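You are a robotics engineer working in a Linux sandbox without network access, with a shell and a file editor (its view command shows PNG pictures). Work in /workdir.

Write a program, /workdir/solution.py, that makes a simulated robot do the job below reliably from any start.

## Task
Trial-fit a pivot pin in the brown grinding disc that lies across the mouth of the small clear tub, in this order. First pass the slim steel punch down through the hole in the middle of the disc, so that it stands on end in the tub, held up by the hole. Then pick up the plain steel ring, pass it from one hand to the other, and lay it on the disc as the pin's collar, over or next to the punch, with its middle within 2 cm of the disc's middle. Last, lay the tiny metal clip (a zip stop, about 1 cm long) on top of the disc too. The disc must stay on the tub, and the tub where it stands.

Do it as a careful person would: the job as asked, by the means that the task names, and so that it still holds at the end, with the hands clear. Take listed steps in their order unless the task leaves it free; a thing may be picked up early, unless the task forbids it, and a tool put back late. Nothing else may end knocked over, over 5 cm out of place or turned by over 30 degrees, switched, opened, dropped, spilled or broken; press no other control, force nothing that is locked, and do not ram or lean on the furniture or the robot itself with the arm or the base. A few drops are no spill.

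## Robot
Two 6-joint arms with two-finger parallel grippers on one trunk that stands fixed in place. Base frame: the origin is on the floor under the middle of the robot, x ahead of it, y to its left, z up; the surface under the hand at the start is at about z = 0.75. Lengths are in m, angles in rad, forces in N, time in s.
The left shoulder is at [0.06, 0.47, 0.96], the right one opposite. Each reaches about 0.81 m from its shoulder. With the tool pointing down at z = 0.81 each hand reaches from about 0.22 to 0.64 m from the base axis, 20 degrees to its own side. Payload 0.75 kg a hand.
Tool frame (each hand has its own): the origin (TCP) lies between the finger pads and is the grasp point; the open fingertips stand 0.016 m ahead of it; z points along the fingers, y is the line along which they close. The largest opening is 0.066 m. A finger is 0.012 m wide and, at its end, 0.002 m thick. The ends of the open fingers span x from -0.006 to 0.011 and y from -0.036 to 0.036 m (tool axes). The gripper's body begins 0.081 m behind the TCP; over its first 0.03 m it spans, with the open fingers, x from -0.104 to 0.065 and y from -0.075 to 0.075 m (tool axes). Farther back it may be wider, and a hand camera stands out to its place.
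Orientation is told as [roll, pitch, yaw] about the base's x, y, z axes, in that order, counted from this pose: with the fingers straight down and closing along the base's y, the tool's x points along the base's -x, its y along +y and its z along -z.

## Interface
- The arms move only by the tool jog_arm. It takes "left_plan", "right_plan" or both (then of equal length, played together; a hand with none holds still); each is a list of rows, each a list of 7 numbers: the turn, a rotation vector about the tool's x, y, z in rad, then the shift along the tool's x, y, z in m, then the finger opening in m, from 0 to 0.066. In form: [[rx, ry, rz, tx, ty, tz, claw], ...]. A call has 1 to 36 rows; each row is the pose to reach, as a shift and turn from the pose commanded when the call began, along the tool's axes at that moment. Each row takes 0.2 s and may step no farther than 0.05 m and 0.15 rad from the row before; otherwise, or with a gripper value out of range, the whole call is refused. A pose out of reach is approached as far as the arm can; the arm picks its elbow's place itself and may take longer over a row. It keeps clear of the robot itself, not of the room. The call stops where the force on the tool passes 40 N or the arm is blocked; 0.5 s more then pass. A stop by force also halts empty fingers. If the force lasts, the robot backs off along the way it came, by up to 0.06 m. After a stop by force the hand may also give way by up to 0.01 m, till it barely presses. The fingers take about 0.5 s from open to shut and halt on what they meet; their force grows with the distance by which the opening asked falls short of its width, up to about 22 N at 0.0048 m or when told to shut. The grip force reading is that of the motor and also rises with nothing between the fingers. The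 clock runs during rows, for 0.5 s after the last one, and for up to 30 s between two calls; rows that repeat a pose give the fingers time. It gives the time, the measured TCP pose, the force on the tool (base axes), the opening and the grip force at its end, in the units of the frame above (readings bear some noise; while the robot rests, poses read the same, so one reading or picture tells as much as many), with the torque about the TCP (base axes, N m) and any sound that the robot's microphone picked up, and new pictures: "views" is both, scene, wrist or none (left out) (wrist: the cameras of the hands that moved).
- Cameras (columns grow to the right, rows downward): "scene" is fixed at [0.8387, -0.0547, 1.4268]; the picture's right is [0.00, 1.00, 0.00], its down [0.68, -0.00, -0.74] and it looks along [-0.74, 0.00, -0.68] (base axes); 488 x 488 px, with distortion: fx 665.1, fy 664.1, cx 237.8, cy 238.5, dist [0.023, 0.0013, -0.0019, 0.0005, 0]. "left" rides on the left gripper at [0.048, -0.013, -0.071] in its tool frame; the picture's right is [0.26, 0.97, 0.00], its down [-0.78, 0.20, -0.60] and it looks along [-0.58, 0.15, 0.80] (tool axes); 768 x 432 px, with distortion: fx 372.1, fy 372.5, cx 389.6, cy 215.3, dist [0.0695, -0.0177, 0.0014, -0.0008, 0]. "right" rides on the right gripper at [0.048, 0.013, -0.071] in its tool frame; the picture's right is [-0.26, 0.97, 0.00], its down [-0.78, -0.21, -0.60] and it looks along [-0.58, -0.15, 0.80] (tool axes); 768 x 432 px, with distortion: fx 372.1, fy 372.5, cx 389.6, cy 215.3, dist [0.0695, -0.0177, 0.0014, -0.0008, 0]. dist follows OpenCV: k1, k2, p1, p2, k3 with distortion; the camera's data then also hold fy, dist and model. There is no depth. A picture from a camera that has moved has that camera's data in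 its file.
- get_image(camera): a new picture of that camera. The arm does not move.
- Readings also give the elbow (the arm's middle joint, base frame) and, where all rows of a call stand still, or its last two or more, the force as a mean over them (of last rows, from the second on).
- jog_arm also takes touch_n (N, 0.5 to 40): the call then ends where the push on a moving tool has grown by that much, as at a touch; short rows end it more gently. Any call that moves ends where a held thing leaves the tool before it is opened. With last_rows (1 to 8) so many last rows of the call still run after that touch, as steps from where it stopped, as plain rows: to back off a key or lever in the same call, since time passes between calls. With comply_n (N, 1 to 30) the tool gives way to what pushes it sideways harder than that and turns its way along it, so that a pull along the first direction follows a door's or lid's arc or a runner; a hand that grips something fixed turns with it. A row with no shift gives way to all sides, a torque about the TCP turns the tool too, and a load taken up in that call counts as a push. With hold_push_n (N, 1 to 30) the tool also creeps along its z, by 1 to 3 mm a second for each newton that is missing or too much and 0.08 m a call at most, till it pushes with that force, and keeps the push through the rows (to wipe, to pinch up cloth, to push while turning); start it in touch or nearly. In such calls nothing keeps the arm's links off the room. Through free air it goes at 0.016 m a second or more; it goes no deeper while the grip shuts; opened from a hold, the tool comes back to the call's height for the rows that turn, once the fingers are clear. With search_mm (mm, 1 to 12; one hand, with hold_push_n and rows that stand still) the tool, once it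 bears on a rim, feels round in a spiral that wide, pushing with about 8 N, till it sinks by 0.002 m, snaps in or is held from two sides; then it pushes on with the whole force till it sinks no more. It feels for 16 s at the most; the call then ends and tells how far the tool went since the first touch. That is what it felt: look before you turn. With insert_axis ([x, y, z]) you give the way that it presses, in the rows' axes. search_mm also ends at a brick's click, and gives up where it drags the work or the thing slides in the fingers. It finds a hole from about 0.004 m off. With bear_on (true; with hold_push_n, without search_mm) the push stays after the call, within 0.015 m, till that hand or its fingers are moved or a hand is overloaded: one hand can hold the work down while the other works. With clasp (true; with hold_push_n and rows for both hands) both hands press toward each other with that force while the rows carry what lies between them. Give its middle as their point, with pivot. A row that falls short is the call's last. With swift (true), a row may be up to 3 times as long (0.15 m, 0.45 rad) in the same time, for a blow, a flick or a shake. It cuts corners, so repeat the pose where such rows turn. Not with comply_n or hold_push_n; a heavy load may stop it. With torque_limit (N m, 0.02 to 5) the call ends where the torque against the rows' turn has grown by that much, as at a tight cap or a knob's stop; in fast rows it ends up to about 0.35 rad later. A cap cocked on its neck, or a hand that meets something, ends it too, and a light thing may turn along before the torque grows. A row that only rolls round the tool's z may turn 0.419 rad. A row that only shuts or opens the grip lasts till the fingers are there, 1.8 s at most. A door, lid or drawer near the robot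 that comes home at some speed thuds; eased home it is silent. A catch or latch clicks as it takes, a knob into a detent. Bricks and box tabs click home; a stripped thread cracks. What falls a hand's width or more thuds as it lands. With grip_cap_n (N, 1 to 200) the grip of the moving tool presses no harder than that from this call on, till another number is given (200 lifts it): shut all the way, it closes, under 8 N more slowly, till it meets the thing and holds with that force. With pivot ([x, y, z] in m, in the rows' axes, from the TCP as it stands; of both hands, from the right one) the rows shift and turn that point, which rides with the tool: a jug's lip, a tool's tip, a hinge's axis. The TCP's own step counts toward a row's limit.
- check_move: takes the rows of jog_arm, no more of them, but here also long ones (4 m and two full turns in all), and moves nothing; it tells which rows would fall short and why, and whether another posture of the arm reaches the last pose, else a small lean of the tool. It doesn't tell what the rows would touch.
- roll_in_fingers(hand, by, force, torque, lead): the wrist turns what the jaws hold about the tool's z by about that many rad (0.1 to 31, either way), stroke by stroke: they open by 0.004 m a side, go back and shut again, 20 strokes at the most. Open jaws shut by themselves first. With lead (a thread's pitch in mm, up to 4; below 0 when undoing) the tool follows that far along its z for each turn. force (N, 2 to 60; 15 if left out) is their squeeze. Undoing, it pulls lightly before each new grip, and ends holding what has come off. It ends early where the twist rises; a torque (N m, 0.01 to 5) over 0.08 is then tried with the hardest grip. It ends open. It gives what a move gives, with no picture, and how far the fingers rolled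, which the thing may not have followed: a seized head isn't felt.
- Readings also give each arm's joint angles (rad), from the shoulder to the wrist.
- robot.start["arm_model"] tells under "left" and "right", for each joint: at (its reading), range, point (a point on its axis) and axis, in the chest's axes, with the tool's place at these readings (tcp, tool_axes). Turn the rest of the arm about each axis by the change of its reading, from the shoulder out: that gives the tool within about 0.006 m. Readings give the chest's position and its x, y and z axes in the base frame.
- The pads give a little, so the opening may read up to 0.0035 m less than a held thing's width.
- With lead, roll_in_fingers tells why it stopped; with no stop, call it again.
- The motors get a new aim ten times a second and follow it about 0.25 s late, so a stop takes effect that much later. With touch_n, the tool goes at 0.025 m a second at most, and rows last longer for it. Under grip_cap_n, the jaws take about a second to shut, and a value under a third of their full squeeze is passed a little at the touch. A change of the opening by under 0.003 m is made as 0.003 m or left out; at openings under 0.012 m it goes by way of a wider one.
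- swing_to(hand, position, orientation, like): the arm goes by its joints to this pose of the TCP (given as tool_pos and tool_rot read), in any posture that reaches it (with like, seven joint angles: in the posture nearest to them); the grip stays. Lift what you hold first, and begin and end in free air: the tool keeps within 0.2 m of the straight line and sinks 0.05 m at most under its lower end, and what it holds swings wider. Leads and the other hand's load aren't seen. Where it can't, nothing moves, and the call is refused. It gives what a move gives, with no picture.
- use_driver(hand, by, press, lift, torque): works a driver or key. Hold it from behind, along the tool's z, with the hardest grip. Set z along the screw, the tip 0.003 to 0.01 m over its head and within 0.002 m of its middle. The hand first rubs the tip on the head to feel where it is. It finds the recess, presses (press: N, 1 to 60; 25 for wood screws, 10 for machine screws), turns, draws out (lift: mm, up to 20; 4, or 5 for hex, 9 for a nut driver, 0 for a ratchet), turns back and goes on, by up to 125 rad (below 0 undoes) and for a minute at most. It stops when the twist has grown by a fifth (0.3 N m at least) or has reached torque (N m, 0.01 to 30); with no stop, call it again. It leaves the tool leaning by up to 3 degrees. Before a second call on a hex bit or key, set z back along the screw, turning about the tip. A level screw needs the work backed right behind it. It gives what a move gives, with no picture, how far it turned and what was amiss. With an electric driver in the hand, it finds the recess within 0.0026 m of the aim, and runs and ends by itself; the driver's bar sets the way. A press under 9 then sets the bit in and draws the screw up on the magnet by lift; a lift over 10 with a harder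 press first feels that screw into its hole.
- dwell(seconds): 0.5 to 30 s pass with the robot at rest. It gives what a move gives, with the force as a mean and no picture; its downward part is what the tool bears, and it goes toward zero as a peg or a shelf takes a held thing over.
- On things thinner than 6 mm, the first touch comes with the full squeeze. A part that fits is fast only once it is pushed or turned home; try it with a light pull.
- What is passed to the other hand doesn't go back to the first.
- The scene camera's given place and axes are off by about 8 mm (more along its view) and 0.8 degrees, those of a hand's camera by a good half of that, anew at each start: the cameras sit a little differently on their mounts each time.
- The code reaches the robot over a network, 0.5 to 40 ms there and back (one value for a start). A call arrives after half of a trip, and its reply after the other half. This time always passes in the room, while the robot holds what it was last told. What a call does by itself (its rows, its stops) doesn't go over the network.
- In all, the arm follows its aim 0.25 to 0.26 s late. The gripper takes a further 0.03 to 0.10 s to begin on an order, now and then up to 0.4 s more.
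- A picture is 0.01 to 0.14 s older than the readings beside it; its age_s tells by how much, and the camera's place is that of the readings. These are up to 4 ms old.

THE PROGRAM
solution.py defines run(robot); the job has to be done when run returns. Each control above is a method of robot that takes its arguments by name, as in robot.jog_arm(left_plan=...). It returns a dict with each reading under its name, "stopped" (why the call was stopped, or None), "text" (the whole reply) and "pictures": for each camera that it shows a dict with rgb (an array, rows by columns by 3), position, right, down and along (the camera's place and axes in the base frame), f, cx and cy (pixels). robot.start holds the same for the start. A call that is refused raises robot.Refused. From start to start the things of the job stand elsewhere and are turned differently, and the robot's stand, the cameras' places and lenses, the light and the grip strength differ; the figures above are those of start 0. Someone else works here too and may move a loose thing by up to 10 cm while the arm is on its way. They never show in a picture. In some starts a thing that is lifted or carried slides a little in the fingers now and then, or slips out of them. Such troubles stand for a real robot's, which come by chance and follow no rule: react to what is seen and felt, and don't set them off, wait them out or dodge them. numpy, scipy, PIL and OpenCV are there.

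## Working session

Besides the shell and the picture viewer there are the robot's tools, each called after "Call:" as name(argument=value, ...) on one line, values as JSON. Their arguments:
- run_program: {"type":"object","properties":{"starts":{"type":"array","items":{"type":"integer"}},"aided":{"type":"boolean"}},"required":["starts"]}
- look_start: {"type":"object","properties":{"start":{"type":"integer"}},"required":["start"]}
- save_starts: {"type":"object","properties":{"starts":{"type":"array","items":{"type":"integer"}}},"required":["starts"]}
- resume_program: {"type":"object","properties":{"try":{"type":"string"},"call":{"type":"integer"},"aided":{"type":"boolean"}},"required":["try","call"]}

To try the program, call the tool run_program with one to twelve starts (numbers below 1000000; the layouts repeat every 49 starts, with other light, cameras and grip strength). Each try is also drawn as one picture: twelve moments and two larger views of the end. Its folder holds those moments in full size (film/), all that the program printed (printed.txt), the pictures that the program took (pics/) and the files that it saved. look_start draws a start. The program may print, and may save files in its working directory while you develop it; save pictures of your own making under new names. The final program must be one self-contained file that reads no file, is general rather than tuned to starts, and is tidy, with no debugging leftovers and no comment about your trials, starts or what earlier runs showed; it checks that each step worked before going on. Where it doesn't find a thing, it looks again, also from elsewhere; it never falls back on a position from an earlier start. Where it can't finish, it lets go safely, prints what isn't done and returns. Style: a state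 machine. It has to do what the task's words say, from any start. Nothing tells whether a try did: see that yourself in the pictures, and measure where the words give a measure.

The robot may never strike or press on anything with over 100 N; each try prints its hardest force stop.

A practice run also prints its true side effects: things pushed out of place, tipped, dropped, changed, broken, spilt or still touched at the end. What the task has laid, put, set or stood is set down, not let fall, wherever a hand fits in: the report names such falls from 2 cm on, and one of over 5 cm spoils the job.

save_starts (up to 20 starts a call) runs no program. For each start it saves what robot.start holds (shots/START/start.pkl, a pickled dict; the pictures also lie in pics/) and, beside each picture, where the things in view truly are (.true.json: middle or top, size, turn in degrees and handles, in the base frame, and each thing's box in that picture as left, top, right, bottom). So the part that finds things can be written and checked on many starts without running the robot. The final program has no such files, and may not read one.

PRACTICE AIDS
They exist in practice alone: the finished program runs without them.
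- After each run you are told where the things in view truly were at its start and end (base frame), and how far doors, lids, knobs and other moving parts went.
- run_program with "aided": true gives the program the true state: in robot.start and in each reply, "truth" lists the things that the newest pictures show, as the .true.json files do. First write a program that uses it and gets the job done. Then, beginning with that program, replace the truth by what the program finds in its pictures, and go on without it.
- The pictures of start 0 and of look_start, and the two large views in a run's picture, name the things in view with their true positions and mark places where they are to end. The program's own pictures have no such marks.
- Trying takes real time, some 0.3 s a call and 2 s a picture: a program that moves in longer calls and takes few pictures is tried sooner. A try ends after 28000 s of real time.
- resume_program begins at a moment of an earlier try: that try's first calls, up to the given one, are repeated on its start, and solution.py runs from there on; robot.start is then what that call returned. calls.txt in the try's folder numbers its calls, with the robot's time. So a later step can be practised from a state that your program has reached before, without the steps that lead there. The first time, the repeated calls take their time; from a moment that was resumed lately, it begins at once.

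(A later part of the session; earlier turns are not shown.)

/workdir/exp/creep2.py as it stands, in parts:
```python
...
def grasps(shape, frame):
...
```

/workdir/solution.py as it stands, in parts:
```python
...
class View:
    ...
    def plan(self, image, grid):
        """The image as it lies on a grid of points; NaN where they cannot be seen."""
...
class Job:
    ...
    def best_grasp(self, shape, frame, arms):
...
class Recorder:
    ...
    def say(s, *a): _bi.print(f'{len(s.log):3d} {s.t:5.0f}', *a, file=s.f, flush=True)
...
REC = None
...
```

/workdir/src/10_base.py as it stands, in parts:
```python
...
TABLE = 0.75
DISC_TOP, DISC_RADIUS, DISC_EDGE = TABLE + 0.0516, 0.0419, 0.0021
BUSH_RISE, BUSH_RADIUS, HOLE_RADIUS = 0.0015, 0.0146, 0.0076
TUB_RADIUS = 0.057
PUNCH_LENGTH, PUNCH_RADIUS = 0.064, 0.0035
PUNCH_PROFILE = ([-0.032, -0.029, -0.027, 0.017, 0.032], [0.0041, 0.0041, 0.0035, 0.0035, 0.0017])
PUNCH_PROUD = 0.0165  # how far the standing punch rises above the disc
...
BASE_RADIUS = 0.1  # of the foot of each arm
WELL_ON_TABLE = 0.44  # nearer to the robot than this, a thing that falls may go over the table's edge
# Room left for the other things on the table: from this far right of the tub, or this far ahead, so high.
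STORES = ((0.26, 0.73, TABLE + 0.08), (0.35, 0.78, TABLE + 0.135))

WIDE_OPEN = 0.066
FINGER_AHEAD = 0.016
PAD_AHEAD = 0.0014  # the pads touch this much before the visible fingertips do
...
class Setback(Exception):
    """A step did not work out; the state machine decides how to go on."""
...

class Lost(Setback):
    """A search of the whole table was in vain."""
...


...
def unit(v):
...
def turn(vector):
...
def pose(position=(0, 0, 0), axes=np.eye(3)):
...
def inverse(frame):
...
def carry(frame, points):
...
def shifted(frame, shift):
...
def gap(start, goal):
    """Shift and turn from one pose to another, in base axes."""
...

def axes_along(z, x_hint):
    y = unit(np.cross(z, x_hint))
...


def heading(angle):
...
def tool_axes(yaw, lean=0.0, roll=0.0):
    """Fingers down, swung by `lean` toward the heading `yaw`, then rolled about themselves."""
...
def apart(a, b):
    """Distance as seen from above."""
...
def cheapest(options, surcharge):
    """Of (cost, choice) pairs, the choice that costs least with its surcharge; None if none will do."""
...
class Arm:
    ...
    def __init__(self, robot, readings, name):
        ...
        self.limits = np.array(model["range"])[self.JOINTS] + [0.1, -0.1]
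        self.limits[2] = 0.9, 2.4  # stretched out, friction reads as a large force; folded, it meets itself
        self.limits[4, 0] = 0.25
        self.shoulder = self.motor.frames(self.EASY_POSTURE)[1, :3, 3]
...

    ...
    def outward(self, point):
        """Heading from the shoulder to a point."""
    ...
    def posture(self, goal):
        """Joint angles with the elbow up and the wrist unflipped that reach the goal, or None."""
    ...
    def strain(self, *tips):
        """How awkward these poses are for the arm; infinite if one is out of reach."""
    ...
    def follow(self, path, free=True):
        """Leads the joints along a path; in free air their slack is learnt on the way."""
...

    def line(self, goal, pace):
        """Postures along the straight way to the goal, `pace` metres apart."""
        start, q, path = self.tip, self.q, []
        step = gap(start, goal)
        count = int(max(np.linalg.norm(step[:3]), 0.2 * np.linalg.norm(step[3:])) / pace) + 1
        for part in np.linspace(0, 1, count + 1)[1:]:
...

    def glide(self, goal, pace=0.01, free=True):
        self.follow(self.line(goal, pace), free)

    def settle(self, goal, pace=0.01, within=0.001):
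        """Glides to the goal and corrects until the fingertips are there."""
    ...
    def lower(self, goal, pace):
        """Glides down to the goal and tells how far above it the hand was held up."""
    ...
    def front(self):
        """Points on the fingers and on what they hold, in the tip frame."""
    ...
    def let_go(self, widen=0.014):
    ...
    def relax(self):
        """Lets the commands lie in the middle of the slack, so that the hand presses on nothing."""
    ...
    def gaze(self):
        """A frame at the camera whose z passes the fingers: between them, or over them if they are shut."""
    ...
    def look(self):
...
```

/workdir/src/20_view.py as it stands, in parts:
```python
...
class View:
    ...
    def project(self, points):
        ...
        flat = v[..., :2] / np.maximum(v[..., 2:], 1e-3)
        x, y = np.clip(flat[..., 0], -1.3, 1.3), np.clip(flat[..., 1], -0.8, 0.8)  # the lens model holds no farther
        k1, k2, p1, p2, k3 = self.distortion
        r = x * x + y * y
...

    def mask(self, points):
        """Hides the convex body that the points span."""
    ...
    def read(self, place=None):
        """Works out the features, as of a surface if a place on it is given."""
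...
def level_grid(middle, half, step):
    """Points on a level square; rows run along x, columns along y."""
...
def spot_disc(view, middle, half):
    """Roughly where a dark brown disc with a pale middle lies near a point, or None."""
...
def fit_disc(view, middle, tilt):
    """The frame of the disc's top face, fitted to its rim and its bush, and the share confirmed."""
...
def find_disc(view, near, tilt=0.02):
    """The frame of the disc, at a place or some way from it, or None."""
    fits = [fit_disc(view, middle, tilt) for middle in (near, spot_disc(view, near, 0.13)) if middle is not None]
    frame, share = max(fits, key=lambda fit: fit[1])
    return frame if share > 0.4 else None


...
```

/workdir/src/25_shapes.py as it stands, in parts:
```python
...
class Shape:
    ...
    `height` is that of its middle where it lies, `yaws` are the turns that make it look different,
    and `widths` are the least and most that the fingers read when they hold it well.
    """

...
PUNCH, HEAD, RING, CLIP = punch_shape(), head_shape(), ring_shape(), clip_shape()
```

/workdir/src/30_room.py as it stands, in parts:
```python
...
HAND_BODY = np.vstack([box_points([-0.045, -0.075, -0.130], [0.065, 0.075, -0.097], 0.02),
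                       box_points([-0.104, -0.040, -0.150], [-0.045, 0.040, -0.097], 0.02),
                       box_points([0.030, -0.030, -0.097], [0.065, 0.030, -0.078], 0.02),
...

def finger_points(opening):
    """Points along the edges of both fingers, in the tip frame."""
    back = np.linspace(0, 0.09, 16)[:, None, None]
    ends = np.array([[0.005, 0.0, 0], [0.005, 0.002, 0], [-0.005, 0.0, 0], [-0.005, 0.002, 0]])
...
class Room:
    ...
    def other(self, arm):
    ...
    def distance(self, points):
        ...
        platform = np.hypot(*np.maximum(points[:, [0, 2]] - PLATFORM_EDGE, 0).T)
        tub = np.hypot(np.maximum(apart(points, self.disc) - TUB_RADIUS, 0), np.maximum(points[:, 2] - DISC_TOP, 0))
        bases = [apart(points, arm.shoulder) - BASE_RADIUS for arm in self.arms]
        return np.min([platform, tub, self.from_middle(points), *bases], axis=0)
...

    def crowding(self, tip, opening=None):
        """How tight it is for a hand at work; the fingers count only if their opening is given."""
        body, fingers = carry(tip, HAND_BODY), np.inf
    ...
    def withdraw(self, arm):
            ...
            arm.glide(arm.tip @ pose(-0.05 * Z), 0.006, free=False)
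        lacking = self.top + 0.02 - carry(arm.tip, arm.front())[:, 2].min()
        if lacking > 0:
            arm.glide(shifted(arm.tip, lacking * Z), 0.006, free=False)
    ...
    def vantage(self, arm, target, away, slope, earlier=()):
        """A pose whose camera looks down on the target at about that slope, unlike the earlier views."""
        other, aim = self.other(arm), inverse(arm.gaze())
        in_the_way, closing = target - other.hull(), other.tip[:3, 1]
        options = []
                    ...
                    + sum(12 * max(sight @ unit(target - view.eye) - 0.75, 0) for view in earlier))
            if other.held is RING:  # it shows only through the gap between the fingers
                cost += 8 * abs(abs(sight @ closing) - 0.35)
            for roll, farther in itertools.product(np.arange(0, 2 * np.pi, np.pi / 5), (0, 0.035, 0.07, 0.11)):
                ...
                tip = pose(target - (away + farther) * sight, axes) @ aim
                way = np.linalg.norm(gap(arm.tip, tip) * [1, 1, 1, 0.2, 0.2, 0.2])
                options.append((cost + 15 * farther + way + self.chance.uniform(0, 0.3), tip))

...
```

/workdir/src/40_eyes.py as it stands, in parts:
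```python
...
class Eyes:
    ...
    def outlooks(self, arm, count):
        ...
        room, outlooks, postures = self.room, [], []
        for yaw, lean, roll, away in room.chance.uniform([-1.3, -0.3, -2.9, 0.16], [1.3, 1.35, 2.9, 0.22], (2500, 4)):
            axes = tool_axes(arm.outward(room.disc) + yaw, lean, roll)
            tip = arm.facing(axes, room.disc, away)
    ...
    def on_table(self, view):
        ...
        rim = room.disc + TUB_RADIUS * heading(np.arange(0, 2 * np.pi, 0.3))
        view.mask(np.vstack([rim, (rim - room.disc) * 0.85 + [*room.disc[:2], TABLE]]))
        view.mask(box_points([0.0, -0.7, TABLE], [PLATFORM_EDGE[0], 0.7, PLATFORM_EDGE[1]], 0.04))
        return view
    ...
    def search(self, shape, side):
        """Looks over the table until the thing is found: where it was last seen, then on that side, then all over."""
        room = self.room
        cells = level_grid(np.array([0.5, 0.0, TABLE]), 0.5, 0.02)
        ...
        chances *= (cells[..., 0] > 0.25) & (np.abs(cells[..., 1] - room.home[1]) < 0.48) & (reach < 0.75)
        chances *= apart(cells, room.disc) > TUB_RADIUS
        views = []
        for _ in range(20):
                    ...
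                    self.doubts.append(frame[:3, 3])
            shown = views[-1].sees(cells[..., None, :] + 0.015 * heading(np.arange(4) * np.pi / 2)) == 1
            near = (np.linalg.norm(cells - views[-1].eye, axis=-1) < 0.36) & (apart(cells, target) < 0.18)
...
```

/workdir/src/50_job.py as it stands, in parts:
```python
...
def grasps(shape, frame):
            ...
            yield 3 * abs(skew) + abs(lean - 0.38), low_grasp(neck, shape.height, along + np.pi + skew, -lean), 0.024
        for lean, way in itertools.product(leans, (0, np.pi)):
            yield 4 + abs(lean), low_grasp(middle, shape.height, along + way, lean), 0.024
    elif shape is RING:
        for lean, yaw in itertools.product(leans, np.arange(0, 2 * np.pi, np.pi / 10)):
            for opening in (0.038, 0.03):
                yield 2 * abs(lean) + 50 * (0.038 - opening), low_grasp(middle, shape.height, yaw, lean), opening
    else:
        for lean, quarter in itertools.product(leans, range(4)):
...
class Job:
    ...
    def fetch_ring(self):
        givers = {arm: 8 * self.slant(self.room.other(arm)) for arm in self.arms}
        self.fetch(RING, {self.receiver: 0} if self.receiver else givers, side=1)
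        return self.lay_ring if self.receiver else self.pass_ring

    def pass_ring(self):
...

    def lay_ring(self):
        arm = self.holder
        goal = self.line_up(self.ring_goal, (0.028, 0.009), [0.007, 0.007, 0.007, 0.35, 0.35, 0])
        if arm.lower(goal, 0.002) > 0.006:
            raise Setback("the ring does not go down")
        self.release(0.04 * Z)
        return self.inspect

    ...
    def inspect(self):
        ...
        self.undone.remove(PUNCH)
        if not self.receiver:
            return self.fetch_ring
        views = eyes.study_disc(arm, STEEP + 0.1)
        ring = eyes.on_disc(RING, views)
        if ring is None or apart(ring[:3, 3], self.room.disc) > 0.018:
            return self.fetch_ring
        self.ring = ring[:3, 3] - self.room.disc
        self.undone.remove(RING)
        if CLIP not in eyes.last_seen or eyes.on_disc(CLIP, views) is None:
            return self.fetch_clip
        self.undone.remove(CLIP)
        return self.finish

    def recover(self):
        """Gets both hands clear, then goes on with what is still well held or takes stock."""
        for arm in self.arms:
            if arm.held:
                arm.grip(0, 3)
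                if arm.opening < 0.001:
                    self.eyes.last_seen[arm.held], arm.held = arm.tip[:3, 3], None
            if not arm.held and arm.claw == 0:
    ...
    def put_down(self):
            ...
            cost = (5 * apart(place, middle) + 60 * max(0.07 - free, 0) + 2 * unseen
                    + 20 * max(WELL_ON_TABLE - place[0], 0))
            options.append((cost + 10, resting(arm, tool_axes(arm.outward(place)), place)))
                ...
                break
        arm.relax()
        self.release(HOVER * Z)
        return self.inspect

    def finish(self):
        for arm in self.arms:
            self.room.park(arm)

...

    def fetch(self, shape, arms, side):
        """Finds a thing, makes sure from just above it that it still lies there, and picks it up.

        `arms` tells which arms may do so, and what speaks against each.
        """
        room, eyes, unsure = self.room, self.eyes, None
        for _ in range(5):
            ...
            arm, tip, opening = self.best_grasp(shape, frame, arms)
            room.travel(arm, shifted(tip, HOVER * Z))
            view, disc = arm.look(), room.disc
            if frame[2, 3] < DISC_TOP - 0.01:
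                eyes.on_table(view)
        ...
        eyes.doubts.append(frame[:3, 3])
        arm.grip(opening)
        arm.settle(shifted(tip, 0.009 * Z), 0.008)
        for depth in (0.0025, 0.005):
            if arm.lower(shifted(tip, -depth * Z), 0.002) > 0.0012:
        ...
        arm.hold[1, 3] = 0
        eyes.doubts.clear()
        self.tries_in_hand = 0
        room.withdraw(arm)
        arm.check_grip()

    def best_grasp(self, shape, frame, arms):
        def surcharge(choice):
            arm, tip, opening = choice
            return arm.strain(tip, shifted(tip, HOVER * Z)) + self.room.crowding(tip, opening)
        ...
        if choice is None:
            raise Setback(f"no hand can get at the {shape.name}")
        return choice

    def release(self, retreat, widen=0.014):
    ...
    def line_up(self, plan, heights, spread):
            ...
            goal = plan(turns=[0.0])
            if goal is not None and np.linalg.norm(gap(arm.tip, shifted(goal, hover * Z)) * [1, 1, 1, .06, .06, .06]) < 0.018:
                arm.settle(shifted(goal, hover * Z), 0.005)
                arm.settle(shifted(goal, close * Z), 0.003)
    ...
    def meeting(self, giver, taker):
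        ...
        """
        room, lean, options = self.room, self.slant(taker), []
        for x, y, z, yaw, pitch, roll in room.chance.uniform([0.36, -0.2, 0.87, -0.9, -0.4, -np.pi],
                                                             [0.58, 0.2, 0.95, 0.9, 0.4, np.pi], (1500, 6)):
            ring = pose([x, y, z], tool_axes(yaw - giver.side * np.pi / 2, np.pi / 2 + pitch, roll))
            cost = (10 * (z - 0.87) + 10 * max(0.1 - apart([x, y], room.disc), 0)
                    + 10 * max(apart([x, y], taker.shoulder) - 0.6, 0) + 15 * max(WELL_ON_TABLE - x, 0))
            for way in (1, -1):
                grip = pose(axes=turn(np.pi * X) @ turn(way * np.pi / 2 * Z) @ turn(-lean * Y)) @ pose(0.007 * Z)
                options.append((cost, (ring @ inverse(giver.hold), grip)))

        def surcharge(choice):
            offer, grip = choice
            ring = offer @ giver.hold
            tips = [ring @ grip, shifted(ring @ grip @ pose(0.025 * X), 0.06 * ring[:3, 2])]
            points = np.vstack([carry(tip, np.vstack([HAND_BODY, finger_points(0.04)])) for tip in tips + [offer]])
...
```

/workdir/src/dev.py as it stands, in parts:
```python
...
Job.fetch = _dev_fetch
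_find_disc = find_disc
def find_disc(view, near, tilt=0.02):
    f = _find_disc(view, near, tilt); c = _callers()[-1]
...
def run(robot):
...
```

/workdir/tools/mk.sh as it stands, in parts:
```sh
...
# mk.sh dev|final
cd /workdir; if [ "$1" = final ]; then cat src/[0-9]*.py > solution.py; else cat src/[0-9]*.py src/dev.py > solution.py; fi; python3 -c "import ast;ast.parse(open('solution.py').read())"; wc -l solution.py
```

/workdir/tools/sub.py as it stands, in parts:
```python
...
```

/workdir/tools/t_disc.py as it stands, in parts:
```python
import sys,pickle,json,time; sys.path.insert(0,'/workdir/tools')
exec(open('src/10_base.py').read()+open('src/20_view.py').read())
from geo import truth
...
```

```bash
cd /workdir && cat > /tmp/e1.py <<'EOF'
exec(open('/workdir/tools/sub.py').read())
sub('src/10_base.py',
("TUB_RADIUS = 0.057\n", "TUB_RADIUS, TUB_FOOT = 0.057, 0.042  # to the corners of its rim and of its floor\n"),
("""        self.limits[2] = 0.9, 2.4  # stretched out, friction reads as a large force; folded, it meets itself
""","""        self.limits[2] = 0.9, 2.4  # stretched out, friction reads as force; folded, the arm meets itself
"""))
sub('src/20_view.py',
("""        x, y = np.clip(flat[..., 0], -1.3, 1.3), np.clip(flat[..., 1], -0.8, 0.8)  # the lens model holds no farther
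""","""        x, y = np.clip(flat[..., 0], -1.3, 1.3), np.clip(flat[..., 1], -0.8, 0.8)  # the lens model's range
"""),
("""    fits = [fit_disc(view, middle, tilt) for middle in (near, spot_disc(view, near, 0.13)) if middle is not None]
    frame, share = max(fits, key=lambda fit: fit[1])
""","""    middles = [middle for middle in (near, spot_disc(view, near, 0.13)) if middle is not None]
    frame, share = max((fit_disc(view, middle, tilt) for middle in middles), key=lambda fit: fit[1])
"""))
sub('src/25_shapes.py',
("""    and `widths` are the least and most that the fingers read when they hold it well.
""","""    `widths` are the least and most that the fingers read when they hold it well, and `squeeze`
    is the cap on their force.
"""))
sub('src/30_room.py',
("""        tub = np.hypot(np.maximum(apart(points, self.disc) - TUB_RADIUS, 0), np.maximum(points[:, 2] - DISC_TOP, 0))
""","""        wall = np.interp(points[:, 2], (TABLE, DISC_TOP - 0.008), (TUB_FOOT, TUB_RADIUS))
        tub = np.hypot(np.maximum(apart(points, self.disc) - wall, 0), np.maximum(points[:, 2] - DISC_TOP, 0))
"""),
("""    def crowding(self, tip, opening=None):
""","""    def outlet(self, points):
        \"\"\"The level shift that takes the points out from under the tub's rim.\"\"\"
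        offsets = (points[points[:, 2] < DISC_TOP - 0.01] - self.disc) * [1, 1, 0]
        innermost = min(offsets, key=np.linalg.norm, default=X)
        return unit(innermost) * max(TUB_RADIUS + 0.004 - np.linalg.norm(innermost), 0)

    def hazard(self, start, goal, arms):
        \"\"\"The length of a carry, weighted by how hard these arms would get back what falls on the way.\"\"\"
        points = np.linspace(start[:3, 3], goal[:3, 3], 8)
        reach = np.min([apart(points, arm.shoulder) for arm in arms], axis=0)
        trouble = (0.15 + np.interp(apart(points, self.disc), (0.06, 0.14), (1, 0))
                   + np.interp(points[:, 0], (0.28, WELL_ON_TABLE), (1, 0))
                   + np.interp(reach, (0.6, 0.72), (0, 1)))
        return trouble.mean() * np.linalg.norm(gap(start, goal) * [1, 1, 1, 0.15, 0.15, 0.15])

    def crowding(self, tip, opening=None):
"""),
("""        lacking = self.top + 0.02 - carry(arm.tip, arm.front())[:, 2].min()
""","""        aside = self.outlet(carry(arm.tip, arm.front()))
        if aside.any():
            arm.glide(shifted(arm.tip, aside + 0.005 * Z), 0.004, free=False)
        lacking = self.top + 0.02 - carry(arm.tip, arm.front())[:, 2].min()
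"""),
("""            if other.held is RING:  # it shows only through the gap between the fingers
""","""            if target[2] < DISC_TOP - 0.01:
                past_rim = apart(target + sight / sight[2] * (DISC_TOP - target[2]), self.disc) - TUB_RADIUS
                cost += np.interp(past_rim, (0, 0.025), (6, 0))
            if other.held is RING:  # it shows only through the gap between the fingers
"""))
sub('src/40_eyes.py',
("""        for yaw, lean, roll, away in room.chance.uniform([-1.3, -0.3, -2.9, 0.16], [1.3, 1.35, 2.9, 0.22], (2500, 4)):
""","""        least, most = [-1.3, -0.3, -2.9, 0.16], [1.3, 1.35, 2.9, 0.22]
        for yaw, lean, roll, away in room.chance.uniform(least, most, (2500, 4)):
"""),
("""        view.mask(np.vstack([rim, (rim - room.disc) * 0.85 + [*room.disc[:2], TABLE]]))
""","""        view.mask(np.vstack([rim, (rim - room.disc) * 0.6 + [*room.disc[:2], TABLE]]))
"""),
("""        \"\"\"Looks over the table until the thing is found: where it was last seen, then on that side, then all over.\"\"\"
""","""        \"\"\"Looks for the thing where it was last seen, then on that side of the table, then all over.\"\"\"
"""),
("apart(cells, room.disc) > TUB_RADIUS\n","apart(cells, room.disc) > TUB_FOOT\n"),
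("cells[..., None, :] + 0.015 * heading","cells[..., None, :] + 0.008 * heading"))
sub('src/50_job.py',
("""        for lean, way in itertools.product(leans, (0, np.pi)):
            yield 4 + abs(lean), low_grasp(middle, shape.height, along + way, lean), 0.024
""","""        for lean, way, skew in itertools.product(leans, (0, np.pi), (0, -0.45, 0.45, -0.9, 0.9)):
            tip = low_grasp(middle, shape.height, along + way + skew, lean)
            yield 4 + abs(lean) + 3 * abs(skew), tip, 0.024 + 0.012 * abs(skew)
"""),
("""        for lean, yaw in itertools.product(leans, np.arange(0, 2 * np.pi, np.pi / 10)):
            for opening in (0.038, 0.03):
                yield 2 * abs(lean) + 50 * (0.038 - opening), low_grasp(middle, shape.height, yaw, lean), opening
""","""        for lean, yaw in itertools.product(leans, np.arange(0, 2 * np.pi, np.pi / 16)):
            tip = low_grasp(middle, shape.height, yaw, lean)
            for opening in (0.038, 0.03):
                yield 2 * abs(lean) + 50 * (0.038 - opening), tip, opening
"""),
("""    def lay_ring(self):
        arm = self.holder
""","""    def lay_ring(self):
        arm, room, goal = self.holder, self.room, self.ring_goal()
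        if goal is not None and apart(arm.tip[:3, 3], room.disc) > 0.1:
            turned = pose([*arm.tip[:2, 3], goal[2, 3] + 0.043], goal[:3, :3])
            if arm.posture(turned) is not None:
                room.travel(arm, turned, 0.02)
"""),
("""            room.travel(arm, shifted(tip, HOVER * Z))
            view, disc = arm.look(), room.disc
""","""            aside = room.outlet(carry(tip, finger_points(opening)))
            room.travel(arm, shifted(tip, aside + HOVER * Z), 0.02)
            view, disc = arm.look(), room.disc
"""),
("""        arm.settle(shifted(tip, 0.009 * Z), 0.008)
""","""        arm.settle(shifted(tip, aside + 0.009 * Z), 0.008)
        if aside.any():
            arm.settle(shifted(tip, 0.005 * Z), 0.004)
"""),
("""            if goal is not None and np.linalg.norm(gap(arm.tip, shifted(goal, hover * Z)) * [1, 1, 1, .06, .06, .06]) < 0.018:
""","""            if goal is not None and remoteness(arm.tip, shifted(goal, hover * Z), 0.06) < 0.018:
"""))
s=open('/workdir/src/50_job.py').read()
a=s.index("        room, lean, options = self.room, self.slant(taker), []"); b=s.index("        def surcharge(choice):\n            offer, grip")
s=s[:a]+'''        room, lean, options = self.room, self.slant(taker), []
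        here, over_disc = giver.tip, pose(room.disc, tool_axes(taker.outward(room.disc), lean))
        grips = [pose(axes=turn(np.pi * X) @ turn(way * np.pi / 2 * Z) @ turn(-lean * Y)) @ pose(0.007 * Z)
                 for way in (1, -1)]
        least, most = [0.36, -0.25, 0.83, -0.9, -0.6, -np.pi], [0.58, 0.25, 0.93, 0.9, 0.6, np.pi]
        for x, y, z, yaw, pitch, roll in room.chance.uniform(least, most, (5000, 6)):
            ring = pose([x, y, z], tool_axes(yaw - giver.side * np.pi / 2, np.pi / 2 + pitch, roll))
            offer, turned = ring @ inverse(giver.hold), pose([x, y, z], over_disc[:3, :3])
            carries = room.hazard(here, offer, self.arms) + room.hazard(turned, over_disc, [taker])
            for grip in grips:
                cost = 10 * (z - TABLE) + 25 * (carries + room.hazard(ring @ grip, turned, [taker]))
                options.append((cost, (offer, grip)))

'''+s[b:]
open('/workdir/src/50_job.py','w').write(s)
sub('src/10_base.py',("""def axes_along(z, x_hint):""",'''def remoteness(start, goal, lever):
    """How far apart two poses are, with turns counted at the end of a lever."""
    step = gap(start, goal)
    return np.hypot(np.linalg.norm(step[:3]), lever * np.linalg.norm(step[3:]))


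def axes_along(z, x_hint):'''))
sub('src/30_room.py',("np.linalg.norm(gap(start, goal) * [1, 1, 1, 0.15, 0.15, 0.15])","remoteness(start, goal, 0.15)"),
("""                way = np.linalg.norm(gap(arm.tip, tip) * [1, 1, 1, 0.2, 0.2, 0.2])
""","""                way = remoteness(here, tip, 0.2)
"""),
("""        other, aim = self.other(arm), inverse(arm.gaze())
""","""        other, here, aim = self.other(arm), arm.tip, inverse(arm.gaze())
"""))
EOF
python3 /tmp/e1.py && (timeout 560 python3 tools/mock.py 0 1 2 3 4 5 6 7 > /tmp/m1.txt 2>&1 & timeout 560 python3 tools/mock.py 8 9 10 11 12 13 14 13:1 > /tmp/m2.txt 2>&1; wait; cat /tmp/m1.txt /tmp/m2.txt)
```

```text
0 [punch l lean 20 s0.0 c0.0] l:0.0 [ring l lean 0 s0.0 c0.0] meet [50 -6 91] s0.5 r:0.0 [clip r lean 0 s0.0 c0.0] r:0.0 all done | t 415 calls 118 looks 46 cpu 25
1 [punch r lean 12 s0.1 c0.1] r:0.0 [ring l lean 4 s0.0 c0.0] meet [51 -8 90] s0.4 r:0.0 [clip r lean 0 s0.0 c0.0] r:0.0 all done | t 433 calls 121 looks 45 cpu 23
2 [punch l lean 20 s0.0 c0.0] l:0.1 [ring l lean 12 s0.0 c0.0] meet [41  4 90] s1.1 r:0.1 [clip r lean 0 s0.0 c0.0] r:0.0 all done | t 458 calls 127 looks 45 cpu 23
3 [punch l lean 12 s0.1 c0.1] l:0.1 [ring l lean 0 s0.0 c0.0] meet [50 -9 90] s0.4 r:0.0 [clip r lean 0 s0.0 c0.0] r:0.0 all done | t 421 calls 119 looks 45 cpu 22
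4 [punch l lean 16 s0.2 c0.1] l:0.2 [ring l lean 4 s0.0 c0.0] meet [44  3 92] s0.3 r:0.0 [clip r lean 0 s0.0 c0.0] r:0.0 all done | t 441 calls 123 looks 46 cpu 23
5 [punch l lean 20 s0.0 c0.0] l:0.0 [ring l lean 0 s0.0 c0.0] meet [ 41 -12  90] s0.7 r:0.1 [clip r lean 20 s0.0 c0.1] r:0.0 all done | t 481 calls 132 looks 48 cpu 22
6 [punch l lean 12 s0.0 c0.2] l:0.0 [ring l lean 0 s0.0 c0.0] meet [ 52 -10  92] s0.4 r:0.1 [clip r lean 0 s0.0 c0.0] r:0.0 all done | t 441 calls 123 looks 45 cpu 18
7 [punch l lean 20 s0.3 c0.0] l:0.2 [ring l lean 8 s0.0 c0.0] meet [42  0 88] s0.5 r:0.2 [clip r lean 0 s0.0 c0.0] r:0.0 all done | t 477 calls 132 looks 48 cpu 31
8 [punch l lean 20 s0.0 c0.0] l:0.0 [ring l lean 16 s0.0 c0.0] meet [42  7 90] s0.5 r:0.1 [clip r lean 0 s0.0 c1.1] r:0.0 all done | t 439 calls 120 looks 45 cpu 24
9 [punch l lean 0 s0.0 c0.0] put down l:0.0 [punch l lean 20 s0.0 c0.0] l:0.1 [ring l lean 8 s0.0 c0.0] meet [41  4 90] s1.0 r:0.2 [clip r lean 32 s0.1 c0.0] r:0.0 all done | t 537 calls 154 looks 53 cpu 27
10 [punch l lean 0 s0.0 c0.0] put down l:0.0 [punch l lean 16 s0.0 c0.0] l:0.0 [ring l lean 4 s0.0 c0.0] meet [ 40 -14  92] s0.8 r:0.1 [clip r lean 0 s0.0 c0.0] r:0.0 all done | t 517 calls 151 looks 52 cpu 25
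11 [punch r lean 16 s0.1 c0.5] r:0.0 [ring l lean 12 s0.0 c0.0] meet [43  8 92] s0.3 r:0.1 [clip r lean 0 s0.0 c0.0] r:0.0 all done | t 451 calls 122 looks 46 cpu 24
12 [punch l lean 20 s0.0 c0.0] l:0.1 [ring l lean 8 s0.0 c0.0] meet [44  3 92] s0.5 r:0.0 [clip r lean 0 s0.0 c0.0] r:0.0 all done | t 426 calls 119 looks 45 cpu 24
13 [punch l lean 12 s0.0 c0.0] put down l:0.0 [punch l lean 20 s0.0 c0.0] l:0.0 [ring l lean 32 s0.0 c0.0] meet [44  6 90] s0.4 r:0.2 [clip r lean 0 s0.0 c0.0] r:0.0 all done | t 506 calls 148 looks 53 cpu 27
14 [punch l lean 16 s0.0 c0.0] l:0.1 [ring l lean 20 s0.1 c0.0] meet [42  7 90] s0.5 r:0.0 [clip r lean 0 s0.0 c0.0] r:0.0 all done | t 436 calls 119 looks 45 cpu 26
13:1 [punch l lean 28 s0.0 c0.0] put down l:0.0 [punch l lean 20 s0.0 c0.0] l:0.0 [ring l lean 36 s0.1 c0.0] meet [44  6 90] s0.4 r:0.2 [clip r lean 0 s0.0 c0.0] r:0.0 all done | t 522 calls 150 looks 53 cpu 37
```

```bash
cd /workdir && cat > tools/meetmap.py <<'EOF'
import sys
starts=sys.argv[1:]; sys.argv=sys.argv[:1]
exec(open('/workdir/tools/mock.py').read())
class Done(Exception): pass
def meet(self,giver,taker):
    room,lean=self.room,self.slant(taker); P=builtins.print
    here, over_disc = giver.tip, pose(room.disc, tool_axes(taker.outward(room.disc), lean))
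    P('disc',room.disc,'giver',here[:3,3],'lean',np.degrees(lean))
    grips = [pose(axes=turn(np.pi * X) @ turn(way * np.pi / 2 * Z) @ turn(-lean * Y)) @ pose(0.007 * Z) for way in (1, -1)]
    def surcharge(choice):
        offer, grip = choice[:2]
        ring = offer @ giver.hold
        tips = [ring @ grip, shifted(ring @ grip @ pose(0.025 * X), 0.06 * ring[:3, 2])]
        points = np.vstack([carry(tip, np.vstack([HAND_BODY, finger_points(0.04)])) for tip in tips + [offer]])
        if min(room.distance(points).min(), points[:, 2].min() - TABLE, room.from_store(points) + 0.02) < 0.025: return np.inf
        return giver.strain(offer) + taker.strain(*tips)
    for x,y in itertools.product((.38,.44,.5,.56),(-.2,-.14,-.05,.04,.1,.16)):
        options=[]
        for z,yaw,pitch,roll in room.chance.uniform([.83,-1.2,-.7,-np.pi],[.95,1.2,.7,np.pi],(1500,4)):
            ring = pose([x, y, z], tool_axes(yaw - giver.side * np.pi / 2, np.pi / 2 + pitch, roll))
            offer, turned = ring @ inverse(giver.hold), pose([x, y, z], over_disc[:3, :3])
            a,c=room.hazard(here, offer, self.arms),room.hazard(turned, over_disc, [taker])
            for grip in grips:
                b=room.hazard(ring @ grip, turned, [taker])
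                options.append((10*(z-TABLE)+25*(a+b+c),(offer,grip,np.array([z,yaw,pitch,roll,a,b,c,remoteness(here,offer,.15),remoteness(ring@grip,turned,.15)]),10*(z-TABLE)+25*(a+b+c))))
        options.sort(key=lambda o:o[0]); ch=cheapest(options[:1200],surcharge)
        if ch: P(x,y,'r %.2f'%apart([x,y],room.disc),ch[2],'cost %.1f + %.1f'%(ch[3],surcharge(ch)),flush=True)
    raise Done
Job.meeting=meet
for a in starts:
    M=Mock(int(a),0); install(M); M.out=[]
    def print(*a): pass
    try: M.job=Job(M); M.job.run()
    except Done: pass
EOF
(timeout 570 python3 tools/meetmap.py 0 > /tmp/m1.txt 2>&1 & timeout 570 python3 tools/meetmap.py 2 > /tmp/m2.txt 2>&1; wait; cat /tmp/m1.txt /tmp/m2.txt)
```

```text
disc [ 0.38 -0.06  0.8 ] giver [0.42 0.11 0.84] lean 0.0
0.38 -0.2 r 0.14 [0.94 0.65 0.07 3.12 0.41 0.13 0.23 0.43 0.23] cost 21.2 + 0.8
0.38 -0.14 r 0.08 [0.93 0.91 0.05 2.04 0.39 0.36 0.22 0.37 0.27] cost 25.9 + 0.5
0.38 -0.05 r 0.01 [ 0.9  -0.16  0.14  1.51  0.31  0.34  0.15  0.31  0.22] cost 21.4 + 1.1
0.38 0.04 r 0.10 [0.89 0.29 0.25 1.45 0.17 0.24 0.19 0.3  0.23] cost 16.4 + 0.7
0.38 0.1 r 0.16 [ 0.91 -0.81  0.37  1.58  0.14  0.18  0.24  0.32  0.18] cost 15.5 + 0.6
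0.38 0.16 r 0.22 [0.93 0.13 0.24 1.27 0.12 0.3  0.32 0.3  0.21] cost 20.5 + 0.5
0.44 -0.05 r 0.06 [0.88 0.08 0.1  1.51 0.22 0.28 0.13 0.31 0.24] cost 17.1 + 0.6
0.44 0.04 r 0.12 [0.9  0.19 0.2  1.2  0.1  0.16 0.18 0.29 0.22] cost 12.4 + 0.5
0.44 0.1 r 0.17 [ 0.92 -0.21  0.42  1.45  0.07  0.16  0.23  0.31  0.18] cost 13.2 + 0.4
0.44 0.16 r 0.23 [ 0.91 -0.07  0.28  0.89  0.07  0.22  0.29  0.3   0.19] cost 16.2 + 0.6
0.5 -0.05 r 0.12 [0.88 0.17 0.12 1.31 0.14 0.12 0.15 0.32 0.23] cost 11.7 + 0.4
0.5 0.04 r 0.15 [0.9  0.06 0.19 1.21 0.06 0.17 0.19 0.3  0.21] cost 11.9 + 0.4
0.5 0.1 r 0.20 [ 0.93 -0.32  0.35  1.02  0.06  0.21  0.26  0.32  0.18] cost 15.0 + 0.5
0.5 0.16 r 0.25 [ 0.93 -0.41  0.08  1.12  0.05  0.26  0.31  0.28  0.23] cost 17.3 + 1.5
disc [ 0.5  -0.06  0.8 ] giver [0.6  0.25 0.84] lean 16.0
0.38 -0.2 r 0.18 [ 0.95  0.13  0.42 -2.67  0.36  0.09  0.19  0.62  0.17] cost 17.9 + 0.9
0.38 -0.14 r 0.14 [ 0.93  0.09  0.49 -2.46  0.29  0.09  0.18  0.57  0.16] cost 15.8 + 0.9
0.38 -0.05 r 0.12 [ 0.93  0.03  0.54 -2.49  0.19  0.12  0.18  0.52  0.16] cost 14.3 + 1.0
0.38 0.04 r 0.16 [ 0.9   0.14  0.18 -2.51  0.1   0.12  0.16  0.45  0.21] cost 10.8 + 1.2
0.38 0.1 r 0.20 [ 0.92  0.4   0.49 -3.08  0.11  0.17  0.22  0.49  0.17] cost 14.1 + 0.7
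0.38 0.16 r 0.25 [ 0.94 -0.52  0.65 -2.56  0.1   0.24  0.31  0.43  0.17] cost 18.0 + 0.3
0.44 -0.14 r 0.10 [0.92 0.74 0.09 0.02 0.3  0.15 0.16 0.5  0.22] cost 17.1 + 1.1
0.44 -0.05 r 0.06 [ 0.9  -0.11  0.32 -1.59  0.23  0.24  0.13  0.45  0.21] cost 16.5 + 1.1
0.44 0.04 r 0.12 [0.92 0.23 0.5  3.12 0.1  0.13 0.18 0.49 0.18] cost 12.2 + 0.5
0.44 0.1 r 0.17 [ 0.91 -0.07  0.35 -2.2   0.06  0.16  0.21  0.39  0.18] cost 12.5 + 1.1
0.44 0.16 r 0.23 [ 0.92 -0.01  0.42 -1.92  0.06  0.21  0.29  0.37  0.18] cost 15.7 + 0.8
0.5 -0.05 r 0.01 [ 0.91  0.05  0.27 -2.49  0.28  0.24  0.13  0.46  0.19] cost 17.9 + 0.7
0.5 0.04 r 0.10 [ 0.92  0.2   0.55 -3.12  0.13  0.21  0.21  0.47  0.17] cost 15.5 + 0.4
0.5 0.1 r 0.16 [ 0.94 -0.19  0.59 -2.32  0.06  0.17  0.26  0.4   0.15] cost 14.3 + 0.7
0.5 0.16 r 0.22 [ 0.92 -0.4   0.3  -2.04  0.05  0.22  0.3   0.33  0.19] cost 16.0 + 2.2
0.56 -0.05 r 0.06 [0.93 0.18 0.22 3.12 0.35 0.34 0.19 0.49 0.22] cost 24.0 + 0.5
0.56 0.04 r 0.12 [ 0.92 -0.12  0.37 -2.08  0.14  0.25  0.24  0.38  0.18] cost 17.6 + 0.7
0.56 0.1 r 0.17 [ 0.94 -0.18  0.27 -2.25  0.07  0.22  0.29  0.35  0.19] cost 16.5 + 1.1
```

```bash
cd /workdir && cat > tools/nearmap.py <<'EOF'
import sys
starts=sys.argv[1:]; sys.argv=sys.argv[:1]
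exec(open('/workdir/tools/mock.py').read())
P=builtins.print
for a in starts:
    M=Mock(int(a),0); job=Job(M); room=job.room; room.disc=room.home=M.disc; room.top=DISC_TOP+PUNCH_PROUD
    P('disc',M.disc); P('az   ',' '.join('%4d'%z for z in range(0,360,30)))
    for r in (.047,.052,.058,.066,.075,.085,.1):
        row=[]
        for az in range(0,360,30):
            f=pose(np.r_[M.disc[:2],TABLE+RING.height]+r*heading(np.radians(az))); s=''
            for arm in job.arms:
                def sur(c):
                    tip,o=c; cr=room.crowding(tip,o)
                    return cr if cr==np.inf else cr+arm.strain(tip,shifted(tip,HOVER*Z))
                s+=arm.name[0] if cheapest([(c,(t,o)) for c,t,o in grasps(RING,f)],sur) else '.'
            row.append('%4s'%s)
        P('%.3f'%r,' '.join(row),flush=True)
EOF
(timeout 570 python3 tools/nearmap.py 0 > /tmp/m1.txt 2>&1 & timeout 570 python3 tools/nearmap.py 2 > /tmp/m2.txt 2>&1; wait; cat /tmp/m1.txt /tmp/m2.txt)
```

```text
disc [ 0.38 -0.06  0.8 ]
az       0   30   60   90  120  150  180  210  240  270  300  330
0.047   ..   ..   ..   ..   ..   ..   ..   ..   ..   ..   ..   ..
0.052   ..   ..   l.   l.   l.   ..   ..   ..   .r   .r   .r   .r
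0.058   ..   ..   l.   l.   l.   ..   lr   ..   .r   .r   .r   .r
0.066   ..   ..   l.   l.   lr   lr   lr   .r   .r   .r   .r   .r
0.075   .r   l.   l.   l.   lr   lr   lr   .r   .r   .r   .r   .r
0.085   .r   l.   l.   l.   lr   lr   lr   .r   .r   .r   .r   .r
0.100   lr   l.   l.   lr   lr   lr   lr   .r   .r   .r   .r   .r
disc [ 0.5  -0.06  0.8 ]
az       0   30   60   90  120  150  180  210  240  270  300  330
0.047   ..   ..   ..   ..   ..   ..   ..   ..   ..   ..   ..   ..
0.052   ..   ..   ..   l.   l.   lr   .r   .r   .r   .r   ..   ..
0.058   ..   ..   ..   l.   l.   lr   lr   .r   .r   .r   .r   ..
0.066   ..   ..   ..   l.   l.   lr   lr   .r   .r   .r   .r   ..
0.075   ..   ..   l.   l.   l.   lr   lr   .r   .r   .r   .r   ..
0.085   ..   ..   l.   l.   lr   lr   lr   lr   .r   .r   .r   .r
0.100   ..   ..   l.   l.   lr   lr   lr   lr   .r   .r   .r   .r
```

```bash
cd /workdir && cat > /tmp/e2.py <<'EOF'
exec(open('/workdir/tools/sub.py').read())
s=open('/workdir/src/30_room.py').read()
a=s.index("    def hazard(self"); b=s.index("    def crowding(self")
s=s[:a]+'''    def handy(self, arm, places):
        """Whether the arm could pick up a small thing at each of these places on the table."""
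        behind = places + 0.06 * unit((arm.shoulder - places) * [1, 1, 0])
        return ((apart(places, arm.shoulder) < 0.68) & (places[..., 0] > TABLE_EDGE)
                & (apart(places, self.disc) > 0.05) & (apart(behind, self.disc) > 0.09))

    def hazard(self, start, goal, arms):
        """The length of a carry, weighted by how likely a thing that falls on the way is lost to these arms."""
        landings = np.linspace(start[:3, 3], goal[:3, 3], len(SCATTER)) + SCATTER
        regained = np.any([self.handy(arm, landings) for arm in arms], axis=0).mean()
        return (1.1 - regained) * remoteness(start, goal, 0.15)

'''+s[b:]
open('/workdir/src/30_room.py','w').write(s)
sub('src/30_room.py',("""

def finger_points(opening):""","""
SCATTER = np.random.default_rng(0).normal(0, 0.05, (200, 3))  # how far things that fall bounce aside


def finger_points(opening):"""))
sub('src/10_base.py',("WELL_ON_TABLE = 0.44  # nearer to the robot than this, a thing that falls may go over the table's edge\n","TABLE_EDGE = 0.3  # the table reaches at least about this near to the robot\n"))
sub('src/50_job.py',("20 * max(WELL_ON_TABLE - place[0], 0)","20 * max(TABLE_EDGE + 0.14 - place[0], 0)"))
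s=open('/workdir/tools/meetmap.py').read()
s=s.replace("(-.2,-.14,-.05,.04,.1,.16)","(-.24,-.2,-.14,-.05,.04,.1)").replace("P('disc',room.disc","P('disc',mm(room.disc)")
open('/workdir/tools/meetmap.py','w').write(s)
EOF
python3 /tmp/e2.py; (timeout 570 python3 tools/meetmap.py 0 > /tmp/m1.txt 2>&1 & timeout 570 python3 tools/meetmap.py 2 > /tmp/m2.txt 2>&1; wait; cat /tmp/m1.txt /tmp/m2.txt)
```

```text
disc [383.  -60.  801.6] giver [0.42 0.11 0.84] lean 0.0
0.38 -0.05 r 0.01 [ 0.89  0.31  0.16 -2.3   0.15  0.18  0.08  0.41  0.21] cost 11.7 + 0.9
0.38 0.04 r 0.10 [0.93 0.05 0.4  0.97 0.05 0.14 0.14 0.33 0.18] cost 10.1 + 0.5
0.38 0.1 r 0.16 [ 0.91  0.22  0.29 -2.28  0.06  0.13  0.16  0.4   0.19] cost 10.5 + 0.6
0.44 -0.05 r 0.06 [ 0.89 -0.19  0.13  0.95  0.11  0.2   0.09  0.32  0.22] cost 11.7 + 0.7
0.44 0.04 r 0.12 [ 0.92 -0.21  0.42  1.45  0.04  0.17  0.16  0.32  0.18] cost 11.0 + 0.4
0.44 0.1 r 0.17 [ 0.91 -0.07  0.28  0.89  0.04  0.18  0.19  0.3   0.19] cost 11.6 + 0.4
0.5 -0.05 r 0.12 [0.9  0.06 0.19 1.21 0.09 0.14 0.13 0.33 0.21] cost 10.4 + 0.4
0.5 0.04 r 0.15 [ 0.9  -0.01  0.18  1.35  0.03  0.2   0.17  0.29  0.22] cost 11.8 + 0.4
0.5 0.1 r 0.20 [ 0.89 -0.18  0.22  1.13  0.03  0.21  0.2   0.29  0.2 ] cost 12.5 + 0.5
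0.56 0.04 r 0.20 [ 0.93 -0.1  -0.03  1.91  0.05  0.26  0.23  0.3   0.27] cost 15.3 + 1.1
disc [499.  -60.  801.6] giver [0.6  0.25 0.84] lean 16.0
0.38 -0.05 r 0.12 [ 0.9   0.14  0.18 -2.51  0.06  0.04  0.08  0.49  0.21] cost 5.9 + 1.2
0.38 0.04 r 0.16 [ 0.89  0.13  0.23 -2.86  0.05  0.05  0.1   0.47  0.21] cost 6.5 + 1.2
0.38 0.1 r 0.20 [ 0.89  0.19  0.27 -2.22  0.04  0.09  0.13  0.42  0.2 ] cost 8.0 + 1.1
0.44 -0.05 r 0.06 [ 0.91 -0.09  0.32 -2.1   0.09  0.08  0.08  0.46  0.19] cost 7.9 + 1.0
0.44 0.04 r 0.12 [0.9  0.38 0.25 2.87 0.06 0.11 0.11 0.5  0.22] cost 8.6 + 0.6
0.44 0.1 r 0.17 [ 0.92 -0.01  0.42 -1.92  0.04  0.13  0.15  0.39  0.18] cost 9.8 + 0.8
0.5 -0.05 r 0.01 [ 0.89 -0.03  0.22 -2.57  0.13  0.18  0.08  0.45  0.2 ] cost 11.1 + 0.8
0.5 0.04 r 0.10 [ 0.94  0.07  0.65 -2.95  0.06  0.14  0.15  0.46  0.16] cost 10.7 + 0.4
0.5 0.1 r 0.16 [ 0.95  0.17  0.49 -2.61  0.05  0.16  0.19  0.42  0.16] cost 11.8 + 0.7
0.56 -0.05 r 0.06 [ 0.94  0.23  0.16 -2.61  0.2   0.21  0.14  0.46  0.21] cost 15.6 + 0.5
0.56 0.04 r 0.12 [ 0.94 -0.05  0.58 -2.14  0.08  0.16  0.18  0.41  0.15] cost 12.6 + 0.6
0.56 0.1 r 0.17 [ 0.93 -0.27  0.27 -2.49  0.05  0.22  0.22  0.35  0.2 ] cost 14.1 + 1.4
```

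```bash
cd /workdir && cat > /tmp/e3.py <<'EOF'
exec(open('/workdir/tools/sub.py').read())
sub('src/10_base.py',
("TUB_RADIUS, TUB_FOOT = 0.057, 0.042  # to the corners of its rim and of its floor\n","TUB_RADIUS, TUB_FOOT = 0.057, 0.036  # to the corners of its rim, and to the sides of its floor\n"),
("WIDE_OPEN = 0.066\n","WIDE_OPEN, NEARLY_SHUT = 0.066, 0.001\n"),
('''class Lost(Setback):''','''class OutOfReach(Setback):
    """A thing lies where the hands that may take it cannot."""


class Lost(Setback):'''),
('''    def line(self, goal, pace):
        """Postures along the straight way to the goal, `pace` metres apart."""
        start, q, path = self.tip, self.q, []
        step = gap(start, goal)
''','''    def line(self, start, goal, pace):
        """Postures along the straight way to the goal, `pace` metres apart."""
        step, q, path = gap(start, goal), self.q, []
'''),
("self.follow(self.line(goal, pace), free)","self.follow(self.line(self.tip, goal, pace), free)"))
s=open('/workdir/src/30_room.py').read()
a=s.index("    def hazard(self"); b=s.index("    def crowding(self")
s=s[:a]+'''    def hazard(self, arm, start, goal):
        """The length of a carry, weighted by how hard it would be to get back what falls on the way."""
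        landings = np.linspace(start[:3, 3], goal[:3, 3], len(SCATTER)) + SCATTER
        own, others = self.handy(arm, landings), self.handy(self.other(arm), landings)
        return (0.1 + 0.3 * np.mean(~own) + np.mean(~own & ~others)) * remoteness(start, goal, 0.15)

'''+s[b:]
open('/workdir/src/30_room.py','w').write(s)
sub('src/40_eyes.py',("apart(cells, room.disc) > TUB_FOOT\n","apart(cells, room.disc) > TUB_FOOT + 0.006\n"))
sub('src/50_job.py',
("room.hazard(here, offer, self.arms) + room.hazard(turned, over_disc, [taker])","room.hazard(giver, here, offer) + room.hazard(taker, turned, over_disc)"),
("room.hazard(ring @ grip, turned, [taker])","room.hazard(taker, ring @ grip, turned)"),
('''        givers = {arm: 8 * self.slant(self.room.other(arm)) for arm in self.arms}
        self.fetch(RING, {self.receiver: 0} if self.receiver else givers, side=1)
        return self.lay_ring if self.receiver else self.pass_ring
''','''        if not self.receiver:
            self.fetch(RING, {arm: 8 * self.slant(self.room.other(arm)) for arm in self.arms}, side=1)
            return self.pass_ring
        try:
            self.fetch(RING, {self.receiver: 0}, side=1)
        except OutOfReach:
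            return self.rake_ring
        return self.lay_ring

    def rake_ring(self):
        """Slides the fallen ring over to the hand that it was passed to; the other may not hold it again."""
        arm = self.room.other(self.receiver)
        _, _, frame = self.reach_for(RING, {arm: 0}, side=1, narrow=NEARLY_SHUT)
        shift, pressed = self.rake_way(arm, frame[:3, 3]), shifted(arm.tip, -0.002 * Z)
        self.eyes.last_seen[RING] = frame[:3, 3] + shift
        arm.follow(arm.line(pressed, shifted(pressed, shift), 0.005), free=False)
        arm.glide(shifted(arm.tip, 0.012 * Z - 0.002 * unit(shift)), 0.004, free=False)
        self.room.withdraw(arm)
        return self.fetch_ring
'''),
('''    def fetch(self, shape, arms, side):
        """Finds a thing, makes sure from just above it that it still lies there, and picks it up.

        `arms` tells which arms may do so, and what speaks against each.
        """
''','''    def reach_for(self, shape, arms, side, narrow=None):
        """Finds a thing, makes sure from just above it that it still lies there, and lowers the fingers to it.

        `arms` tells which arms may do so, and what speaks against each. The fingers go round the
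        thing, unless they are to be `narrow`. Returns the arm, its pose and the thing's frame.
        """
'''),
('''        arm.grip(opening)
''','''        arm.grip(narrow or opening)
'''),
("arm.settle(shifted(tip, 0.005 * Z), 0.004)","arm.settle(shifted(tip, 0.006 * Z), 0.004)"),
('''        arm.relax()
        arm.squeeze = shape.squeeze
''','''        arm.relax()
        return arm, tip, frame

    def fetch(self, shape, arms, side):
        arm, tip, frame = self.reach_for(shape, arms, side)
        arm.squeeze = shape.squeeze
'''),
('''        eyes.doubts.clear()
        self.tries_in_hand = 0
        room.withdraw(arm)
''','''        self.eyes.doubts.clear()
        self.tries_in_hand = 0
        self.room.withdraw(arm)
'''),
('''            raise Setback(f"no hand can get at the {shape.name}")
        return choice
''','''            raise OutOfReach(f"no hand can get at the {shape.name}")
        return choice

    def rake_way(self, arm, start):
        """A straight shift over the table, past the tub, toward the places that both hands can get at."""
        room, tip = self.room, arm.tip
        places = level_grid(start + 0.005 * (X + Y), 0.3, 0.015).reshape(-1, 3)
        around = places[:, None] + 0.02 * heading(np.arange(8) * np.pi / 4)
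        goals = places[np.all([room.handy(hand, around) for hand in self.arms], axis=(0, 2))]
        past_tub = apart(np.linspace(start, places, 20), room.disc).min(0)
        places = places[(past_tub > min(apart(start, room.disc) - 0.001, 0.075)) & (apart(places, start) > 0.02)]
        costs = 10 * apart(places, start) + 40 * cdist(places, goals).min(1, initial=1)

        def surcharge(shift):
            tips = [shifted(tip, part * shift) for part in (0.25, 0.5, 0.75, 1)]
            return max(room.crowding(tip, NEARLY_SHUT) + arm.strain(tip) for tip in tips)

        shift = cheapest(zip(costs, places - start), surcharge)
        if shift is None or start[2] > DISC_TOP - 0.01:
            raise Setback("the ring cannot be slid over")
        return shift
'''))
sub('src/dev.py',("""_find_disc = find_disc
""","""DROPS = {}   # first letter of disc x in mm -> (azimuth, r): after the pass the giver's partner lays the ring there
_find_disc = find_disc
"""))
EOF
python3 /tmp/e3.py; sed -i '/^DROPS = /d' src/dev.py; grep -n "line(" src/*.py; ls exp runs | tail -30
```

```text
src/10_base.py:342:    def line(self, start, goal, pace):
src/10_base.py:355:        self.follow(self.line(self.tip, goal, pace), free)
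src/20_view.py:137:def fit_outline(view, image, frame, outline, reaches, spread, least):
src/20_view.py:145:        points, tangents, outwards = outline(now)
src/20_view.py:177:    tip, share = fit_outline(view, image, tip @ pose(shifts[contrast.argmax()]), lambda _: outline,
src/20_view.py:205:    def outline(frame):
src/20_view.py:214:    return fit_outline(view, view.grey + view.hidden, pose(middle), outline,
src/50_job.py:145:        arm.follow(arm.line(pressed, shifted(pressed, shift), 0.005), free=False)
013_start16
013_start17
013_start33
013_start4
015_start16
015_start4
016_start0
016_start1
016_start10
016_start11
016_start12
016_start2
016_start8
016_start9
017_start0
018_start12
019_start12
020_start12
021_start12
021_start3
022_start12
022_start3
023_start1
023_start12
024_start1
024_start3
025_start1
025_start3
026_start1
026_start3
```

```bash
cd /workdir && python3 - <<'EOF'
exec(open('/workdir/tools/sub.py').read())
sub('src/10_base.py',('''    """A thing lies where the hands that may take it cannot."""
''','''    """A thing lies where the hands that may take it cannot."""
    weight = 5
'''))
EOF
cat > exp/near.py <<'EOF'

# test: the ring is set down next to the tub, and has to be got back
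PATIENCE = 40
PLAN = []
def _place(self, arm, az, r):
    room = self.room
    for extra in (0, .004, .008, .015, .025, .04):
        target = pose(np.r_[room.disc[:2], TABLE + RING.height] + (r + extra) * heading(np.radians(az)))
        try: _, tip, o = self.best_grasp(RING, target, {arm: 0}); break
        except Setback: pass
    aside = room.outlet(carry(tip, finger_points(o)))
    room.travel(arm, shifted(tip, aside + HOVER * Z), 0.02); arm.settle(shifted(tip, aside + .012 * Z), .008); arm.lower(shifted(tip, .003 * Z), .003)
    arm.let_go(.008); arm.glide(shifted(arm.tip, aside + .008 * Z), .004, free=False); room.withdraw(arm); REC.say('PLACED', az, r + extra)
    self.eyes.last_seen[RING] = room.disc + [.05, .03, 0]
_pass, _lay = Job.pass_ring, Job.lay_ring
def pass_ring(self):
    if not hasattr(self, 'plan'):
        k = int(self.room.disc[0] * 1e3) % 3
        self.plan = [(210, 270, 300)[k]]
        _place(self, self.holder, (70, 90, 110)[k], .048); self.receiver = self.arms[1]
        return self.inspect
    return _pass(self)
def lay_ring(self):
    if self.plan:
        _place(self, self.holder, self.plan.pop(), .048); return self.inspect
    return _lay(self)
Job.pass_ring, Job.lay_ring = pass_ring, lay_ring
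Job.fetch_clip = lambda self: self.finish
EOF
tools/mk.sh dev; cat exp/near.py >> solution.py
```

```text
1807 solution.py
```

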